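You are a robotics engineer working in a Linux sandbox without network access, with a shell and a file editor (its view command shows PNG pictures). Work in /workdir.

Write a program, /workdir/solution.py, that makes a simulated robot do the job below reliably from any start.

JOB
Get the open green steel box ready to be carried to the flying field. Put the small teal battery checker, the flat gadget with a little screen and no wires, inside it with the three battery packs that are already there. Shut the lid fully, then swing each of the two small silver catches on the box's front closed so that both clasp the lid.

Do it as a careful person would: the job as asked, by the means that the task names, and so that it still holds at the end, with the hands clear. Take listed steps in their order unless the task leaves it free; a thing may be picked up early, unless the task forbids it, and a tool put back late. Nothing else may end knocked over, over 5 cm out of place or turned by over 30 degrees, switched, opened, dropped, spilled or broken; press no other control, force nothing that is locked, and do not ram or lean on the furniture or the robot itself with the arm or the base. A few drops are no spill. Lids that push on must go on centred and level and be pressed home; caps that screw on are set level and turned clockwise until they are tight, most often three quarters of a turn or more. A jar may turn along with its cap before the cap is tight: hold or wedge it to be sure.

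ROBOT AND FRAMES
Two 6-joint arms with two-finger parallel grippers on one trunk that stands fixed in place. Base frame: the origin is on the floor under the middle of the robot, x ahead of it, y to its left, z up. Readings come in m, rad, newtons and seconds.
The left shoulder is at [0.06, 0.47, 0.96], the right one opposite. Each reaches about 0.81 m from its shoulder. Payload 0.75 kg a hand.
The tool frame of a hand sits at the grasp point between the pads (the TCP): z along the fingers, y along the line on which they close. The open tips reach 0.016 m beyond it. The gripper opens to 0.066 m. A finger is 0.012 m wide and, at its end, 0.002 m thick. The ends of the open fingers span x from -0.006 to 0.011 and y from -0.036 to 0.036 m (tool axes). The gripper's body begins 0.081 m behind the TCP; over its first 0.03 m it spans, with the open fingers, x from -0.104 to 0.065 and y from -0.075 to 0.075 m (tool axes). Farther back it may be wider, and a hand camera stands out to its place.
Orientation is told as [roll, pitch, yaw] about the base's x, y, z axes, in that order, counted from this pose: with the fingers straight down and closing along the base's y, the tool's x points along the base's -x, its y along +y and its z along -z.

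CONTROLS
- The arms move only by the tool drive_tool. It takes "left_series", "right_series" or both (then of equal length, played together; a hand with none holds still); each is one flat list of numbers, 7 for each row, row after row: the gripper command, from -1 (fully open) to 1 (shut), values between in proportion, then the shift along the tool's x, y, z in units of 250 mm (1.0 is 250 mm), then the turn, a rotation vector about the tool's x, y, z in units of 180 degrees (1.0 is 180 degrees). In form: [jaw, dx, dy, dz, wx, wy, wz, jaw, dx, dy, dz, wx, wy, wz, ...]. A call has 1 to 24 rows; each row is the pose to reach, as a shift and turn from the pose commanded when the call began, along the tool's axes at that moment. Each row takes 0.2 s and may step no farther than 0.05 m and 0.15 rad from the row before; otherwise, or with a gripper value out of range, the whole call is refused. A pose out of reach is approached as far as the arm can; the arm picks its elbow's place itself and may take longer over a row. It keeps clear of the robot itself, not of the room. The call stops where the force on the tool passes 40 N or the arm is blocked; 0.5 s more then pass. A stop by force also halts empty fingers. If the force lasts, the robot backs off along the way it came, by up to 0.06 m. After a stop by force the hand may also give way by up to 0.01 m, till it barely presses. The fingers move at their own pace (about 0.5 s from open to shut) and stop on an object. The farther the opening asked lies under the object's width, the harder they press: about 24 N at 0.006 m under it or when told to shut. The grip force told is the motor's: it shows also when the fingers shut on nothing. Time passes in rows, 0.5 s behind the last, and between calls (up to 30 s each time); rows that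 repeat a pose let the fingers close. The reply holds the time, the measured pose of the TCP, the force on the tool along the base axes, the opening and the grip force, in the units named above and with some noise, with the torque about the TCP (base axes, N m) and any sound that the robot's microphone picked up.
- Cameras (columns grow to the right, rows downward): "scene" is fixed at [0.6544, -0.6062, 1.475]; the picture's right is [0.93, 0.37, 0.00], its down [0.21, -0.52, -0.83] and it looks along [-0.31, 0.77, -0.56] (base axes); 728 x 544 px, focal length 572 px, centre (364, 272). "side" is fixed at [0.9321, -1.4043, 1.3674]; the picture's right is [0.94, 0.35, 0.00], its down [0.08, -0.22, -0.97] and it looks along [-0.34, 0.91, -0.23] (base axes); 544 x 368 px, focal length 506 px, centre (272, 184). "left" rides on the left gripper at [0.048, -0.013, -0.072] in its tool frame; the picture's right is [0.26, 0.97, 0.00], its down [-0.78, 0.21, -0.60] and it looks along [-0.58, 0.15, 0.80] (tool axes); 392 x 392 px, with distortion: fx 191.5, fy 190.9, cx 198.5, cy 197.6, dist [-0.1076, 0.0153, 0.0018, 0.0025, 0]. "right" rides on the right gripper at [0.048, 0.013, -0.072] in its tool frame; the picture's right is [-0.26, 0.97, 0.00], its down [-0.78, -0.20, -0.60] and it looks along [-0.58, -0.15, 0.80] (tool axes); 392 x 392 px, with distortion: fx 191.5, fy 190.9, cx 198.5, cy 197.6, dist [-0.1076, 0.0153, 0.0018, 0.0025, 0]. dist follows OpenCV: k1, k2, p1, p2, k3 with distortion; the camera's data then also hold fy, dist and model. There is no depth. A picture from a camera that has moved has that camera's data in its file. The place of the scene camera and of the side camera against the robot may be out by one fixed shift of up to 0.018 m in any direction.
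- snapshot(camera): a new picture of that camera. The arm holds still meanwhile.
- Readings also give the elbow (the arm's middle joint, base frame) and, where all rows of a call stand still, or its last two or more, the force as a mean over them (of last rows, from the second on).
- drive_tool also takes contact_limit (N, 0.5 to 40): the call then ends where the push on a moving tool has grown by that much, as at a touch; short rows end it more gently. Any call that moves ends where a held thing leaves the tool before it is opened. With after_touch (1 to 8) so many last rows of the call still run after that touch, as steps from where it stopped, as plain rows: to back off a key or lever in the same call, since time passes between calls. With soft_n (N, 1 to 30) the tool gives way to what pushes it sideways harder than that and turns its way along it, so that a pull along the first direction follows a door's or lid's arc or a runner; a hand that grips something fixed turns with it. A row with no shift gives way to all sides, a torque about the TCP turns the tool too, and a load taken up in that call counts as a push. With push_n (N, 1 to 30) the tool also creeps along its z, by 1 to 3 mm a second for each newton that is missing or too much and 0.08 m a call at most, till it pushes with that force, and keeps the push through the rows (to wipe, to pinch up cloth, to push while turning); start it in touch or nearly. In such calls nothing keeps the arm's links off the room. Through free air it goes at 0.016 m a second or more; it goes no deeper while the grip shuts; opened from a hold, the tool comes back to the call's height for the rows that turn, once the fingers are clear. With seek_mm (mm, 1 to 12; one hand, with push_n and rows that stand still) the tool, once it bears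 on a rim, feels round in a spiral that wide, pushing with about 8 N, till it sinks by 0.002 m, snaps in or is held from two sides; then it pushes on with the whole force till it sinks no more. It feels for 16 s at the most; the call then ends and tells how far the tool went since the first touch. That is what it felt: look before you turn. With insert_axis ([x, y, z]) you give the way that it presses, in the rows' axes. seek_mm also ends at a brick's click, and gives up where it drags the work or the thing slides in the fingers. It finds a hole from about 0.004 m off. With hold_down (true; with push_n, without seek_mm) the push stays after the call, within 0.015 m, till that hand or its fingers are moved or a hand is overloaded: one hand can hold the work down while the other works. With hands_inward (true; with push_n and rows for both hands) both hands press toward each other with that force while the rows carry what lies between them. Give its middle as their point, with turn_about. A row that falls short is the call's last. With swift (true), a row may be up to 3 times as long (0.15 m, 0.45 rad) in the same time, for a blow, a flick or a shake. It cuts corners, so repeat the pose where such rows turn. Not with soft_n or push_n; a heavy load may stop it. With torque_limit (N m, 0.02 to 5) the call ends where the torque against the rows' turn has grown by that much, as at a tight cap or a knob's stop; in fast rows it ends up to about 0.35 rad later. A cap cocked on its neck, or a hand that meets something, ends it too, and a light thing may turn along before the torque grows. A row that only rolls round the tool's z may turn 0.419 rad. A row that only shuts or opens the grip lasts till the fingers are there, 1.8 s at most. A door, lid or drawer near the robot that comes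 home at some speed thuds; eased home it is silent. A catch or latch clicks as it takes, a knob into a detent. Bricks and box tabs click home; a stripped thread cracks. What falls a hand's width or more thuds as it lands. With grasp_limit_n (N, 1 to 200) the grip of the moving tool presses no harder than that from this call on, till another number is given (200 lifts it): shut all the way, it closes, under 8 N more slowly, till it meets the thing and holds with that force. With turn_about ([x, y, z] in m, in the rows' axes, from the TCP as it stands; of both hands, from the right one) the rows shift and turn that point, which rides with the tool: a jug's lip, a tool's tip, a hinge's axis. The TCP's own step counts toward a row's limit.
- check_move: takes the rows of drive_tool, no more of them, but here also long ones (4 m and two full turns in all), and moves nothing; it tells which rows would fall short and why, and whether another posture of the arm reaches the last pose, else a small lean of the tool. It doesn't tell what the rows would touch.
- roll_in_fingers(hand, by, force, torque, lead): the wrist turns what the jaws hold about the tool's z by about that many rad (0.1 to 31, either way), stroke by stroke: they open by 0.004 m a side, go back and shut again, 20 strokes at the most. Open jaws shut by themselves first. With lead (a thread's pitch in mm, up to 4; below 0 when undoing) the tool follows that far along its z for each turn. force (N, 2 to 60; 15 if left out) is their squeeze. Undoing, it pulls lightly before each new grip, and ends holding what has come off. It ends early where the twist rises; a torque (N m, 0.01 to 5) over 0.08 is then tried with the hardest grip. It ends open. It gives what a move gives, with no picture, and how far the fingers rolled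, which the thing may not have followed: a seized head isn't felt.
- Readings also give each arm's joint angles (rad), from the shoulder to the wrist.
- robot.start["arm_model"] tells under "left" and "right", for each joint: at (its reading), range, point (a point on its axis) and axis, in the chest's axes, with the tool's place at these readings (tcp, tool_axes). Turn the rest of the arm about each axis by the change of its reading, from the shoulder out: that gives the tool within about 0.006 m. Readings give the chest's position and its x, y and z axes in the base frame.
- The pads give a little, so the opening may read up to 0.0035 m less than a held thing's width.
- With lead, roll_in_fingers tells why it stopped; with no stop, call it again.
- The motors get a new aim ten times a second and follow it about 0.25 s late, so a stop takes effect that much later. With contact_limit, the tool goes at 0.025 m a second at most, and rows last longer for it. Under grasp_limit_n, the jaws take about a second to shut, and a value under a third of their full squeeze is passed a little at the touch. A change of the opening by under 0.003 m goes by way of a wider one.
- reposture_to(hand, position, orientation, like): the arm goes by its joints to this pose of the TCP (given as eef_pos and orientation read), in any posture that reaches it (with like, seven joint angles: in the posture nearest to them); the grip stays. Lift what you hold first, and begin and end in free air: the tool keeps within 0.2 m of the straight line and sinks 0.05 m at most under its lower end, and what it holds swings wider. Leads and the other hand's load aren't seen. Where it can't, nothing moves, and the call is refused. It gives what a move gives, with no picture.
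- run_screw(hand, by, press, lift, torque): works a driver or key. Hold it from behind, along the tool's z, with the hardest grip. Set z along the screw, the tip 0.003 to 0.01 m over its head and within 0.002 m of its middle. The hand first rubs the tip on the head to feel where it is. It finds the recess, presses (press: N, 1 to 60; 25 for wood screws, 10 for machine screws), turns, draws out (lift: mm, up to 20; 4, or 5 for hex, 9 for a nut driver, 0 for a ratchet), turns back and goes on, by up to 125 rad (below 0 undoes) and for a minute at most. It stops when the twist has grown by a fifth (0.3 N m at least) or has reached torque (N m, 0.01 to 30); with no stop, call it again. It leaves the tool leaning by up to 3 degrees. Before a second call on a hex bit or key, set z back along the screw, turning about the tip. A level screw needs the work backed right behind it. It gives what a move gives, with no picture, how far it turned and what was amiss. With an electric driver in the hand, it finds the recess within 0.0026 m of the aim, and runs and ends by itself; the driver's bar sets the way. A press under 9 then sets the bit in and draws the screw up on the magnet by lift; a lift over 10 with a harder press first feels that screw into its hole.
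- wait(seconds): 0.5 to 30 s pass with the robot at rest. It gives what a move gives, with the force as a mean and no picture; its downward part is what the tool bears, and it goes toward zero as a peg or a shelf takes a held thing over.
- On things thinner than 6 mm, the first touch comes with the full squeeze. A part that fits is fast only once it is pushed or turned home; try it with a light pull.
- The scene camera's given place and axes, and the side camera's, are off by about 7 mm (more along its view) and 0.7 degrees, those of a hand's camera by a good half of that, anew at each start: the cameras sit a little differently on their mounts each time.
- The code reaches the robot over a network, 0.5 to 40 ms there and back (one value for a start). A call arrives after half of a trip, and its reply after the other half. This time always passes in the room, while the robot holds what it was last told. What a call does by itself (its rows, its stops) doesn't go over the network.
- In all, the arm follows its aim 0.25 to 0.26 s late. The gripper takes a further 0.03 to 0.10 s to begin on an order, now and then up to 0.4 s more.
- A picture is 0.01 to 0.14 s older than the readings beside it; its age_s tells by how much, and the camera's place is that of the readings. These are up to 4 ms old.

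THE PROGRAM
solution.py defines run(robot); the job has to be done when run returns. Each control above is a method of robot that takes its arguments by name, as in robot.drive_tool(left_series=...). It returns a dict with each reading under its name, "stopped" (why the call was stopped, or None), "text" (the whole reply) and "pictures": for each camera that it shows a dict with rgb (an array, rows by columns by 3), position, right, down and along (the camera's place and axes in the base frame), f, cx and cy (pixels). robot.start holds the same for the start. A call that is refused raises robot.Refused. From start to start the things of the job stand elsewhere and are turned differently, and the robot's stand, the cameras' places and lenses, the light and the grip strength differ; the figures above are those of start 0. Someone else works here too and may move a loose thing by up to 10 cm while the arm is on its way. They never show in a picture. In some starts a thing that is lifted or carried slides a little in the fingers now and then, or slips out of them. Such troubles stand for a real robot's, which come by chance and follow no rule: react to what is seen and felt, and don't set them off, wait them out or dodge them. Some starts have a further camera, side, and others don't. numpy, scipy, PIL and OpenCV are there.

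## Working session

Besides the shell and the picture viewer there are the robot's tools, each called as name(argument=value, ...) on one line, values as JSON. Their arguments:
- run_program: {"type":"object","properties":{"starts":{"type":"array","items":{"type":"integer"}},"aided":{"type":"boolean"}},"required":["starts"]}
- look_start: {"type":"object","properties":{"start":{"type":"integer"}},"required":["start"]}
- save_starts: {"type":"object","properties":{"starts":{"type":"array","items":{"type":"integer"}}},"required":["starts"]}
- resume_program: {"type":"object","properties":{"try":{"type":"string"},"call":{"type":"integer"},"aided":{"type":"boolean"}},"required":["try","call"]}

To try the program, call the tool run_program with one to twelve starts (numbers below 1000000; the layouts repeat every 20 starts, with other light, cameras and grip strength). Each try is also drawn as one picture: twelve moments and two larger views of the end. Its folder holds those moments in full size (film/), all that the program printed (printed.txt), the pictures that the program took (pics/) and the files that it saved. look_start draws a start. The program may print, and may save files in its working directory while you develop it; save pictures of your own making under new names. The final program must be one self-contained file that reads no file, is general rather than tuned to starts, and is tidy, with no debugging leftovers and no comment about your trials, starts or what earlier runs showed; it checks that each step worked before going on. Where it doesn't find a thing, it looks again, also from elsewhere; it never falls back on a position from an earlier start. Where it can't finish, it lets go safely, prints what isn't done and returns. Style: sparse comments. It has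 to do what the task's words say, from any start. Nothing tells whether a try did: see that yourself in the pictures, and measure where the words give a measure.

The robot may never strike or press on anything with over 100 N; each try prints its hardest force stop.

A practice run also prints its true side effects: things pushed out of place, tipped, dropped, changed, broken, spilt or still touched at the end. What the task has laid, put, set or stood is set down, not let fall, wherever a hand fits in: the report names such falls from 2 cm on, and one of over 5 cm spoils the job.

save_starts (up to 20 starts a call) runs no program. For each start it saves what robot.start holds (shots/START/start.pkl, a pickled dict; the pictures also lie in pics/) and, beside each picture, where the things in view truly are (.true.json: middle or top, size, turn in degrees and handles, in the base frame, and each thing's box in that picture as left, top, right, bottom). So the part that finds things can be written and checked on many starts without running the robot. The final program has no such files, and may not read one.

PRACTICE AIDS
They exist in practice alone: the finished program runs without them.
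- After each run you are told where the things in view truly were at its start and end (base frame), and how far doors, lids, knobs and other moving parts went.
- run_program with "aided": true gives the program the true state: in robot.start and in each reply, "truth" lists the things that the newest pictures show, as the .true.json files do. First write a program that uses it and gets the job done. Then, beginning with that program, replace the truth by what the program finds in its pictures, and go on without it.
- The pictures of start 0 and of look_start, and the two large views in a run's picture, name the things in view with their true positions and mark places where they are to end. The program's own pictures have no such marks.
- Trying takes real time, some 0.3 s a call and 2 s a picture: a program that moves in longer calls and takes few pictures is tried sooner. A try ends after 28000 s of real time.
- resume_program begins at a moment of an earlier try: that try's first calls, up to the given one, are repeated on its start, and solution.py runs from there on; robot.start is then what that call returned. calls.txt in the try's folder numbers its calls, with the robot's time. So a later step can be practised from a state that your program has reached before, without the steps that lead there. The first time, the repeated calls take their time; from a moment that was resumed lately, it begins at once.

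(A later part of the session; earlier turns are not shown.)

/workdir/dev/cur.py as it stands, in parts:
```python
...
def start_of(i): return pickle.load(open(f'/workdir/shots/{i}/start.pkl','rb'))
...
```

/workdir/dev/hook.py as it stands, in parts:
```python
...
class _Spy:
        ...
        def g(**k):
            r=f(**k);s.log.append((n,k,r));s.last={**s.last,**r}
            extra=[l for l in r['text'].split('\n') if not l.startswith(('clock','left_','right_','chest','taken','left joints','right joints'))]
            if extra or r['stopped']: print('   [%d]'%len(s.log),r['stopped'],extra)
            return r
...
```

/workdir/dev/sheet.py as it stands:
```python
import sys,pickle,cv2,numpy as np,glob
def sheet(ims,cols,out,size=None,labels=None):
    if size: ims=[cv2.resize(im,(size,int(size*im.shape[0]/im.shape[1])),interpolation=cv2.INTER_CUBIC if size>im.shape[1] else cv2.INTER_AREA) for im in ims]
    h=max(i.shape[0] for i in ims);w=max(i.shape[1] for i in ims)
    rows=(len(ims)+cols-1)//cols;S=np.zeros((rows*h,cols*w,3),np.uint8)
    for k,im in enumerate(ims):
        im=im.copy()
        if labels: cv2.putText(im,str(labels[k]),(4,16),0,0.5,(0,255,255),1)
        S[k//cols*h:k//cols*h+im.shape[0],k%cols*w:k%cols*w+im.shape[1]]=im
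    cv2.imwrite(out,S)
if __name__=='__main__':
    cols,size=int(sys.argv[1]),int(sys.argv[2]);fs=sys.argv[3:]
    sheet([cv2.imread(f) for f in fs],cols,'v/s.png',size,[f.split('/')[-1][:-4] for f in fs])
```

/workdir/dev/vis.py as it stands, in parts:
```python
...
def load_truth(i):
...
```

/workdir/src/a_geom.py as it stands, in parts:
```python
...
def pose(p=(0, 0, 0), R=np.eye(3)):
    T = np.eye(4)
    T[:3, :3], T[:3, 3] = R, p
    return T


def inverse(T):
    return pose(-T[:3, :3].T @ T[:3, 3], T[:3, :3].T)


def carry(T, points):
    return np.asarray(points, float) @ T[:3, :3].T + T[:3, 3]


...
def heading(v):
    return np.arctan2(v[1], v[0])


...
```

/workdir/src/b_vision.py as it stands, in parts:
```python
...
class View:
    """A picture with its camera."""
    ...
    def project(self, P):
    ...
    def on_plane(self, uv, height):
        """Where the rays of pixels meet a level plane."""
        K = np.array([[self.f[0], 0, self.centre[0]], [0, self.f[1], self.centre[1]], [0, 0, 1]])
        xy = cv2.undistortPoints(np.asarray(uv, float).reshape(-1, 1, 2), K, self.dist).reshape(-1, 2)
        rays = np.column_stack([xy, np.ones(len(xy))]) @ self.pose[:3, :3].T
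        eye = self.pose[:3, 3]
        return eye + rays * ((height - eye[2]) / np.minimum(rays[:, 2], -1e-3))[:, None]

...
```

View /workdir/v/s.png

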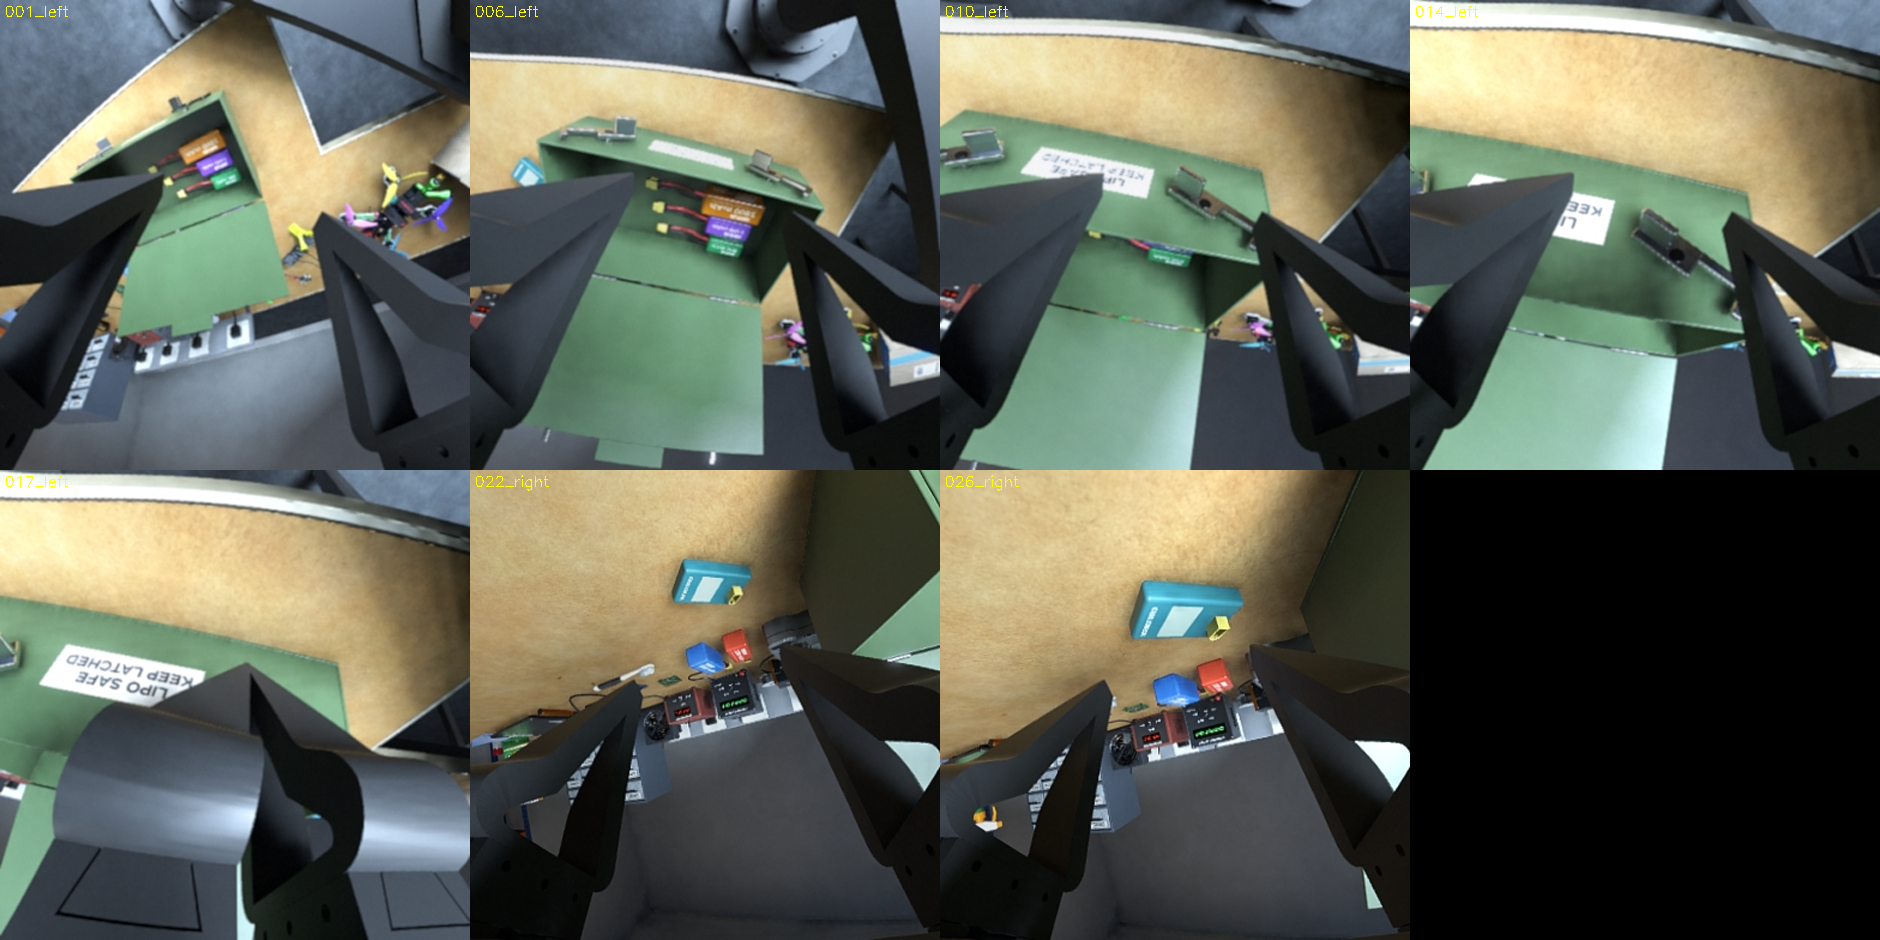

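```bash
cd /workdir; python3 dev/sheet.py 3 660 shots/0/pics/*scene.png shots/8/pics/*scene.png shots/11/pics/*scene.png shots/0/pics/*side.png shots/15/pics/*scene.png shots/4/pics/*scene.png; python3 - <<'E'
from dev.cur import *
from dev.vis import load_truth
for i in range(20):
    B,C=load_truth(i);c=inverse(B)@C
    sl=carry(inverse(B),[0.06,0.47,.96]);sr=carry(inverse(B),[0.06,-0.47,.96])
    print(i,'chk',c[:2,3]*1000,'long %.0f'%(np.degrees(heading(c[:3,1]))),'L',sl[:2]*1000,'R',sr[:2]*1000)
E
```

```text
0 chk [240.9883  27.4524] long 142 L [-536.8682  -89.4289] R [ 203.8619 -668.1507]
1 chk [243.3459  61.8043] long -3 L [-789.2073 -183.1853] R [ 143.7861 -297.7424]
2 chk [ 379.8652 -196.1897] long 60 L [-518.2461   14.0696] R [  34.2720 -746.4063]
3 chk [384.6907 -57.0797] long 59 L [-480.3587   26.4102] R [ 123.8616 -693.6716]
4 chk [ 412.0313 -111.5624] long -15 L [-511.7679   48.8120] R [  79.7933 -681.7052]
5 chk [ 425.0140 -181.8354] long -148 L [-469.3250   54.5344] R [  96.3811 -696.1829]
6 chk [251.7300 -33.9411] long 93 L [-615.1829   -9.8995] R [  49.4975 -674.5799]
7 chk [386.7874 -74.2462] long -49 L [-564.9783  -60.1041] R [  99.7021 -724.7845]
8 chk [308.8962 129.4145] long 107 L [-403.8739 -397.7133] R [ 532.5492 -315.7869]
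9 chk [393.8182 -52.7561] long 14 L [-472.7730  -56.8393] R [ 214.6995 -697.9177]
10 chk [344.9700  62.0300] long -129 L [-458.2100 -393.0567] R [ 481.6468 -376.6515]
11 chk [413.6875  73.4822] long -53 L [-601.0526 -324.1739] R [ 338.3747 -291.3684]
12 chk [307.5341  55.1707] long -6 L [-400.3741 -385.4823] R [ 538.3376 -336.2865]
13 chk [352.4541 -83.9172] long -90 L [-450.2401  -94.2594] R [ 237.2324 -735.3379]
14 chk [284.6215  11.4289] long -66 L [-563.9212  -73.4905] R [ 166.5960 -665.0517]
15 chk [242.1764  75.0971] long 42 L [-443.9208 -301.2479] R [ 490.9298 -399.5047]
16 chk [205.0610  -9.8995] long -26 L [-564.9783  -10.6066] R [  99.7021 -675.2870]
17 chk [346.0935 -70.5357] long -104 L [-513.4761   38.2394] R [ 115.5066 -660.3168]
18 chk [352.6352  25.4634] long -51 L [-460.9571 -341.6776] R [ 476.7531 -407.2487]
19 chk [372.7008 -41.8818] long 54 L [-485.8982  -58.1800] R [ 244.6190 -649.7411]
```

View /workdir/v/s.png

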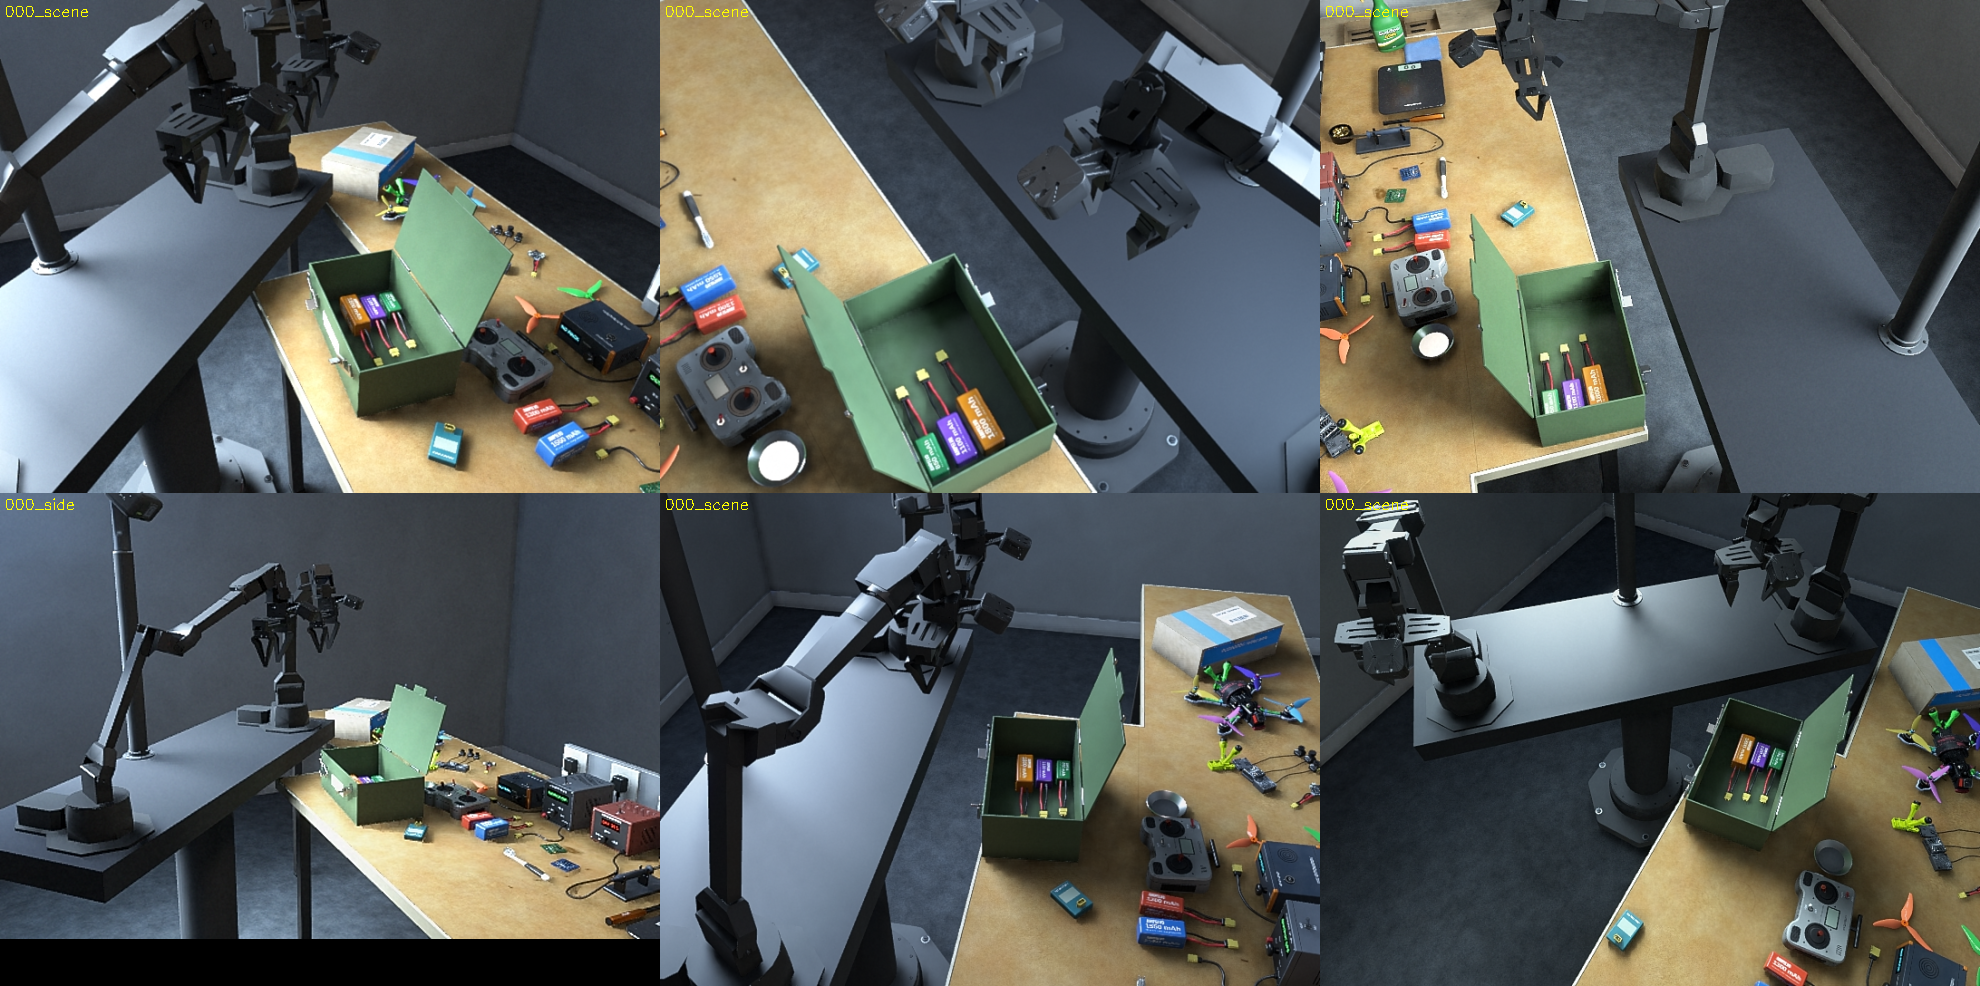

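```bash
cd /workdir; cat > dev/f3.py <<'E'
from dev.cur import *
from dev.vis import load_truth
np.set_printoptions(precision=2)
crops=[];lab=[]
for i in range(20):
    st=start_of(i);B,C=load_truth(i)
    for cam,p in st['pictures'].items():
        v=View(p);r,g,b=np.log(cv2.GaussianBlur(v.rgb,(0,0),0.8)+6).transpose(2,0,1)
        m=(np.minimum(g,b)-r>0.25)&(b-g<0.55*(g-r))&(g-b<0.3*(g-r))&(g>np.log(35))
        m=cv2.morphologyEx(m.astype(np.uint8),cv2.MORPH_CLOSE,np.ones((5,5)))
        n,L,stats,cen=cv2.connectedComponentsWithStats(m)
        hit=False
        for k in range(1,n):
            P=v.on_plane(cen[k],0.76)[0];d=np.linalg.norm(P-v.pose[:3,3]);area=stats[k,4]*(d/v.f[0])**2*1e4
            if stats[k,4]<12 or d>2 or np.linalg.norm(P[:2]-B[:2,3])>0.75 or area<2: continue
            e=np.linalg.norm(P[:2]-C[:2,3]);s=L==k
            print(i,cam,'TRUE' if e<0.05 else '    ','e %.3f area %.1f cm2 px %d  g-r %.2f b-g %.2f g %.0f'%(e,area,stats[k,4],np.median((g-r)[s]),np.median((b-g)[s]),np.exp(np.median(g[s]))),carry(inverse(B),P)[:2])
E
python3 -m dev.f3 > v/f3.txt; grep TRUE v/f3.txt; echo; grep -v TRUE v/f3.txt | awk '$6>4' | head -70
```

```text
0 scene TRUE e 0.010 area 23.2 cm2 px 959  g-r 0.60 b-g 0.11 g 165 [0.25 0.03]
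0 right TRUE e 0.014 area 17.2 cm2 px 163  g-r 0.43 b-g 0.07 g 171 [0.26 0.03]
0 side TRUE e 0.020 area 14.3 cm2 px 161  g-r 0.35 b-g 0.04 g 183 [0.24 0.05]
1 scene TRUE e 0.017 area 24.2 cm2 px 488  g-r 0.58 b-g 0.12 g 90 [0.24 0.04]
1 right TRUE e 0.015 area 18.4 cm2 px 257  g-r 0.41 b-g 0.10 g 137 [0.23 0.06]
1 side TRUE e 0.013 area 23.2 cm2 px 433  g-r 0.40 b-g 0.09 g 120 [0.25 0.07]
2 scene TRUE e 0.014 area 19.5 cm2 px 429  g-r 0.34 b-g 0.09 g 177 [ 0.39 -0.21]
2 side TRUE e 0.019 area 15.0 cm2 px 324  g-r 0.46 b-g 0.10 g 120 [ 0.38 -0.22]
3 scene TRUE e 0.020 area 12.7 cm2 px 314  g-r 0.52 b-g 0.09 g 174 [ 0.40 -0.07]
3 side TRUE e 0.022 area 18.6 cm2 px 359  g-r 0.51 b-g 0.10 g 185 [ 0.41 -0.06]
4 scene TRUE e 0.024 area 25.1 cm2 px 696  g-r 0.51 b-g 0.06 g 178 [ 0.43 -0.09]
4 side TRUE e 0.013 area 19.4 cm2 px 431  g-r 0.51 b-g 0.06 g 174 [ 0.40 -0.10]
5 scene TRUE e 0.012 area 23.5 cm2 px 675  g-r 0.53 b-g 0.10 g 119 [ 0.42 -0.19]
5 side TRUE e 0.003 area 14.7 cm2 px 301  g-r 0.53 b-g 0.12 g 100 [ 0.42 -0.18]
6 scene TRUE e 0.024 area 22.0 cm2 px 912  g-r 0.57 b-g 0.08 g 201 [ 0.24 -0.06]
6 right TRUE e 0.041 area 18.1 cm2 px 160  g-r 0.41 b-g 0.06 g 193 [ 0.27 -0.07]
6 side TRUE e 0.006 area 13.1 cm2 px 319  g-r 0.49 b-g 0.06 g 198 [ 0.25 -0.04]
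7 scene TRUE e 0.021 area 25.0 cm2 px 767  g-r 0.58 b-g 0.12 g 153 [ 0.40 -0.06]
7 side TRUE e 0.016 area 18.0 cm2 px 341  g-r 0.44 b-g 0.11 g 181 [ 0.40 -0.06]
8 scene TRUE e 0.019 area 7.9 cm2 px 318  g-r 0.44 b-g 0.11 g 196 [0.33 0.12]
8 scene TRUE e 0.038 area 4.8 cm2 px 194  g-r 0.43 b-g 0.09 g 143 [0.32 0.17]
8 right TRUE e 0.011 area 20.6 cm2 px 210  g-r 0.39 b-g 0.11 g 187 [0.31 0.12]
8 left TRUE e 0.034 area 15.4 cm2 px 125  g-r 0.38 b-g 0.09 g 185 [0.30 0.10]
8 side TRUE e 0.021 area 22.3 cm2 px 486  g-r 0.55 b-g 0.09 g 178 [0.33 0.13]
9 scene TRUE e 0.013 area 21.8 cm2 px 671  g-r 0.45 b-g 0.11 g 173 [ 0.40 -0.07]
9 side TRUE e 0.012 area 10.2 cm2 px 115  g-r 0.35 b-g 0.06 g 163 [ 0.39 -0.06]
10 scene TRUE e 0.015 area 21.1 cm2 px 743  g-r 0.46 b-g 0.08 g 167 [0.36 0.06]
10 right TRUE e 0.047 area 25.6 cm2 px 280  g-r 0.34 b-g 0.05 g 168 [0.39 0.08]
10 left TRUE e 0.025 area 36.8 cm2 px 289  g-r 0.42 b-g 0.04 g 183 [0.34 0.09]
10 side TRUE e 0.021 area 16.1 cm2 px 383  g-r 0.53 b-g 0.07 g 162 [0.36 0.05]
11 scene TRUE e 0.042 area 17.3 cm2 px 396  g-r 0.50 b-g 0.05 g 200 [0.42 0.12]
11 right TRUE e 0.020 area 15.3 cm2 px 221  g-r 0.36 b-g 0.04 g 202 [0.40 0.08]
11 side TRUE e 0.007 area 16.8 cm2 px 303  g-r 0.53 b-g 0.05 g 215 [0.41 0.08]
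12 scene TRUE e 0.002 area 20.4 cm2 px 392  g-r 0.48 b-g 0.09 g 158 [0.31 0.05]
12 right TRUE e 0.049 area 20.6 cm2 px 266  g-r 0.49 b-g 0.11 g 154 [0.29 0.01]
12 left TRUE e 0.025 area 35.6 cm2 px 292  g-r 0.46 b-g 0.10 g 158 [0.32 0.07]
12 side TRUE e 0.009 area 17.9 cm2 px 414  g-r 0.46 b-g 0.09 g 157 [0.31 0.05]
13 scene TRUE e 0.020 area 23.7 cm2 px 792  g-r 0.57 b-g 0.09 g 158 [ 0.37 -0.10]
13 side TRUE e 0.026 area 12.5 cm2 px 231  g-r 0.45 b-g 0.07 g 158 [ 0.36 -0.11]
14 scene TRUE e 0.009 area 18.5 cm2 px 592  g-r 0.59 b-g 0.06 g 165 [0.28 0.01]
14 side TRUE e 0.019 area 15.0 cm2 px 339  g-r 0.43 b-g 0.05 g 198 [0.30 0.00]
15 scene TRUE e 0.015 area 21.7 cm2 px 789  g-r 0.55 b-g 0.15 g 98 [0.23 0.07]
15 right TRUE e 0.042 area 23.6 cm2 px 265  g-r 0.40 b-g 0.09 g 105 [0.28 0.09]
15 side TRUE e 0.010 area 13.4 cm2 px 144  g-r 0.39 b-g 0.09 g 114 [0.25 0.07]
16 scene TRUE e 0.015 area 27.1 cm2 px 1135  g-r 0.63 b-g 0.11 g 101 [ 0.22 -0.01]
16 right TRUE e 0.026 area 7.1 cm2 px 72  g-r 0.43 b-g 0.05 g 148 [ 0.23 -0.02]
16 side TRUE e 0.010 area 21.0 cm2 px 421  g-r 0.56 b-g 0.11 g 91 [ 0.20 -0.00]
17 scene TRUE e 0.004 area 24.6 cm2 px 791  g-r 0.56 b-g 0.08 g 195 [ 0.35 -0.07]
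17 right TRUE e 0.031 area 17.6 cm2 px 167  g-r 0.36 b-g 0.04 g 216 [ 0.36 -0.10]
17 side TRUE e 0.019 area 15.9 cm2 px 330  g-r 0.48 b-g 0.03 g 216 [ 0.36 -0.08]
18 scene TRUE e 0.011 area 17.5 cm2 px 568  g-r 0.53 b-g 0.09 g 201 [0.35 0.02]
18 right TRUE e 0.021 area 15.7 cm2 px 176  g-r 0.38 b-g 0.05 g 234 [0.33 0.03]
18 left TRUE e 0.001 area 35.9 cm2 px 287  g-r 0.51 b-g 0.05 g 224 [0.35 0.03]
18 side TRUE e 0.007 area 23.3 cm2 px 487  g-r 0.46 b-g 0.07 g 166 [0.36 0.02]
19 scene TRUE e 0.007 area 25.6 cm2 px 901  g-r 0.61 b-g 0.13 g 160 [ 0.38 -0.04]
19 side TRUE e 0.020 area 16.0 cm2 px 263  g-r 0.50 b-g 0.08 g 173 [ 0.37 -0.06]

0 scene      e 0.925 area 8.5 cm2 px 108  g-r 0.95 b-g 0.45 g 68 [-0.65  0.28]
0 scene      e 0.815 area 8.3 cm2 px 116  g-r 0.43 b-g 0.08 g 183 [-0.45  0.47]
0 scene      e 0.381 area 6.0 cm2 px 151  g-r 0.59 b-g 0.06 g 117 [0.09 0.38]
0 right      e 0.318 area 8.5 cm2 px 90  g-r 0.54 b-g -0.13 g 138 [-0.08  0.06]
0 left      e 0.340 area 6.7 cm2 px 97  g-r 0.55 b-g -0.11 g 122 [-0.10  0.04]
0 left      e 0.751 area 9.7 cm2 px 69  g-r 0.39 b-g 0.11 g 122 [-0.43  0.37]
0 left      e 0.152 area 6.8 cm2 px 47  g-r 0.34 b-g 0.11 g 125 [0.29 0.17]
0 side      e 0.439 area 6.2 cm2 px 47  g-r 0.53 b-g 0.07 g 89 [0.04 0.42]
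1 scene      e 0.772 area 18.9 cm2 px 275  g-r 0.39 b-g 0.06 g 165 [-0.32  0.58]
1 scene      e 0.383 area 5.7 cm2 px 85  g-r 0.32 b-g 0.05 g 70 [0.19 0.44]
1 right      e 0.350 area 16.1 cm2 px 193  g-r 0.48 b-g -0.12 g 165 [-0.11  0.08]
1 right      e 0.143 area 4.2 cm2 px 45  g-r 0.29 b-g 0.15 g 219 [0.30 0.19]
1 right      e 0.414 area 9.4 cm2 px 61  g-r 0.29 b-g 0.06 g 96 [0.19 0.47]
1 right      e 0.395 area 8.9 cm2 px 56  g-r 0.40 b-g -0.06 g 54 [0.38 0.43]
1 left      e 0.897 area 97.7 cm2 px 687  g-r 0.43 b-g 0.02 g 253 [-0.53  0.51]
1 side      e 0.656 area 11.0 cm2 px 96  g-r 0.33 b-g 0.06 g 77 [-0.41  0.16]
1 side      e 0.830 area 13.4 cm2 px 103  g-r 0.36 b-g 0.09 g 183 [-0.37  0.63]
1 side      e 0.556 area 4.7 cm2 px 46  g-r 0.27 b-g 0.09 g 82 [-0.31  0.00]
1 side      e 0.344 area 7.9 cm2 px 98  g-r 0.61 b-g -0.15 g 139 [-0.10  0.08]
1 side      e 0.363 area 5.1 cm2 px 72  g-r 0.54 b-g 0.11 g 84 [0.14 0.41]
1 side      e 0.356 area 7.8 cm2 px 128  g-r 0.55 b-g -0.21 g 56 [0.29 0.41]
2 scene      e 1.095 area 119.5 cm2 px 1036  g-r 0.38 b-g 0.01 g 255 [-0.54  0.40]
2 scene      e 0.929 area 11.1 cm2 px 124  g-r 0.29 b-g 0.02 g 214 [-0.20  0.53]
2 scene      e 0.509 area 7.4 cm2 px 139  g-r 0.62 b-g 0.09 g 71 [0.28 0.30]
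2 right      e 0.351 area 4.1 cm2 px 14  g-r 0.28 b-g 0.10 g 196 [0.47 0.14]
2 left      e 0.549 area 24.6 cm2 px 326  g-r 0.55 b-g -0.13 g 104 [-0.08  0.10]
2 left      e 1.141 area 54.1 cm2 px 273  g-r 0.34 b-g 0.00 g 260 [-0.48  0.56]
2 left      e 0.894 area 4.9 cm2 px 35  g-r 0.46 b-g 0.04 g 170 [-0.25  0.44]
3 scene      e 0.810 area 15.7 cm2 px 225  g-r 0.41 b-g 0.09 g 174 [-0.20  0.51]
3 scene      e 1.003 area 64.4 cm2 px 906  g-r 0.56 b-g 0.17 g 216 [-0.51  0.39]
3 left      e 0.978 area 72.4 cm2 px 520  g-r 0.57 b-g 0.20 g 211 [-0.50  0.37]
3 left      e 0.475 area 7.1 cm2 px 105  g-r 0.51 b-g -0.11 g 125 [-0.07  0.06]
3 left      e 0.586 area 7.5 cm2 px 31  g-r 0.28 b-g 0.05 g 89 [0.38 0.53]
3 left      e 0.560 area 5.3 cm2 px 18  g-r 0.36 b-g -0.06 g 77 [0.59 0.46]
3 side      e 1.066 area 79.2 cm2 px 326  g-r 0.68 b-g 0.31 g 67 [-0.56  0.44]
3 side      e 0.839 area 14.2 cm2 px 80  g-r 0.45 b-g 0.11 g 180 [-0.22  0.52]
3 side      e 0.488 area 7.4 cm2 px 63  g-r 0.48 b-g -0.14 g 156 [-0.09  0.05]
3 side      e 0.405 area 8.8 cm2 px 105  g-r 0.67 b-g 0.09 g 92 [0.28 0.33]
4 scene      e 1.089 area 141.2 cm2 px 1585  g-r 1.45 b-g 0.49 g 143 [-0.52  0.46]
4 scene      e 0.809 area 11.2 cm2 px 161  g-r 0.30 b-g 0.02 g 44 [-0.34  0.18]
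4 scene      e 0.630 area 4.6 cm2 px 77  g-r 0.27 b-g 0.05 g 47 [-0.21 -0.03]
4 scene      e 0.531 area 7.2 cm2 px 166  g-r 0.67 b-g 0.14 g 63 [0.28 0.40]
4 right      e 0.452 area 13.9 cm2 px 49  g-r 0.32 b-g 0.14 g 216 [0.39 0.34]
4 side      e 0.608 area 7.0 cm2 px 61  g-r 0.53 b-g 0.11 g 97 [0.21 0.46]
5 scene      e 1.169 area 54.3 cm2 px 413  g-r 0.37 b-g 0.01 g 244 [-0.58  0.41]
5 scene      e 0.954 area 14.0 cm2 px 137  g-r 0.31 b-g 0.06 g 195 [-0.21  0.53]
5 scene      e 0.515 area 7.9 cm2 px 140  g-r 0.74 b-g 0.15 g 80 [0.29 0.31]
5 left      e 1.085 area 58.4 cm2 px 360  g-r 0.46 b-g 0.04 g 241 [-0.44  0.47]
5 left      e 0.858 area 4.6 cm2 px 39  g-r 0.50 b-g 0.01 g 126 [-0.21  0.39]
5 left      e 0.646 area 5.5 cm2 px 25  g-r 0.29 b-g 0.04 g 81 [0.41 0.46]
5 side      e 0.576 area 8.4 cm2 px 83  g-r 0.75 b-g 0.16 g 77 [0.27 0.37]
6 scene      e 0.411 area 7.1 cm2 px 164  g-r 0.48 b-g 0.08 g 112 [0.16 0.37]
6 scene      e 0.224 area 10.8 cm2 px 329  g-r 0.54 b-g 0.28 g 188 [0.34 0.17]
6 right      e 0.469 area 27.1 cm2 px 97  g-r 0.57 b-g -0.21 g 75 [0.45 0.39]
6 left      e 0.344 area 15.4 cm2 px 196  g-r 0.65 b-g -0.15 g 174 [-0.08  0.05]
6 left      e 0.950 area 72.8 cm2 px 407  g-r 0.51 b-g 0.06 g 245 [-0.59  0.40]
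6 left      e 0.232 area 11.5 cm2 px 58  g-r 0.26 b-g 0.08 g 44 [0.40 0.14]
6 left      e 0.630 area 16.8 cm2 px 73  g-r 0.30 b-g 0.04 g 79 [0.07 0.57]
6 side      e 0.932 area 5.8 cm2 px 41  g-r 0.40 b-g 0.18 g 155 [-0.46  0.57]
6 side      e 0.450 area 5.4 cm2 px 75  g-r 0.45 b-g 0.10 g 108 [0.12 0.40]
7 scene      e 0.993 area 15.2 cm2 px 158  g-r 0.32 b-g 0.06 g 190 [-0.37  0.57]
7 scene      e 0.532 area 6.9 cm2 px 118  g-r 0.58 b-g 0.07 g 114 [0.16 0.41]
7 right      e 0.452 area 24.7 cm2 px 64  g-r 0.44 b-g -0.17 g 108 [0.48 0.37]
7 left      e 1.072 area 31.1 cm2 px 188  g-r 0.43 b-g 0.08 g 215 [-0.59  0.36]
7 side      e 1.041 area 15.4 cm2 px 73  g-r 0.91 b-g 0.40 g 92 [-0.56  0.36]
7 side      e 0.498 area 9.4 cm2 px 85  g-r 0.60 b-g -0.13 g 183 [-0.09  0.07]
7 side      e 0.499 area 10.5 cm2 px 124  g-r 0.66 b-g 0.10 g 77 [0.16 0.37]
7 side      e 0.275 area 11.5 cm2 px 192  g-r 0.41 b-g 0.22 g 198 [0.34 0.20]
8 scene      e 0.385 area 4.6 cm2 px 255  g-r 0.38 b-g 0.01 g 50 [-0.07  0.06]
8 right      e 0.373 area 16.3 cm2 px 88  g-r 0.46 b-g 0.09 g 89 [0.15 0.47]
```

```bash
cd /workdir; python3 - <<'E'
from dev.cur import *
from dev.sheet import sheet
ims=[]
for i in(4,11,8,15):
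    v=View(start_of(i)['pictures']['scene']);im=cv2.cvtColor((255*(v.rgb/255)**.6).astype(np.uint8),cv2.COLOR_RGB2BGR)
    def seg(a,b,c): 
        P=np.linspace(a,b,60)
        for p in v.project(carry(inverse(v.pose),P)): cv2.circle(im,tuple(np.round(p).astype(int).tolist()),1,c,-1)
    for z,c in((0.833,(0,0,255)),(0.783,(0,255,0))):
        seg((0.16,-.6,z),(0.16,.6,z),c);seg((0.16,-.6,z),(-.2,-.6,z),c);seg((0.16,.6,z),(-.2,.6,z),c)
    seg((-.13,0,.833),(-.13,0,1.4),(255,255,0))
    ims.append(im)
sheet(ims,2,'v/s.png')
E
```

```text
(no output)
```

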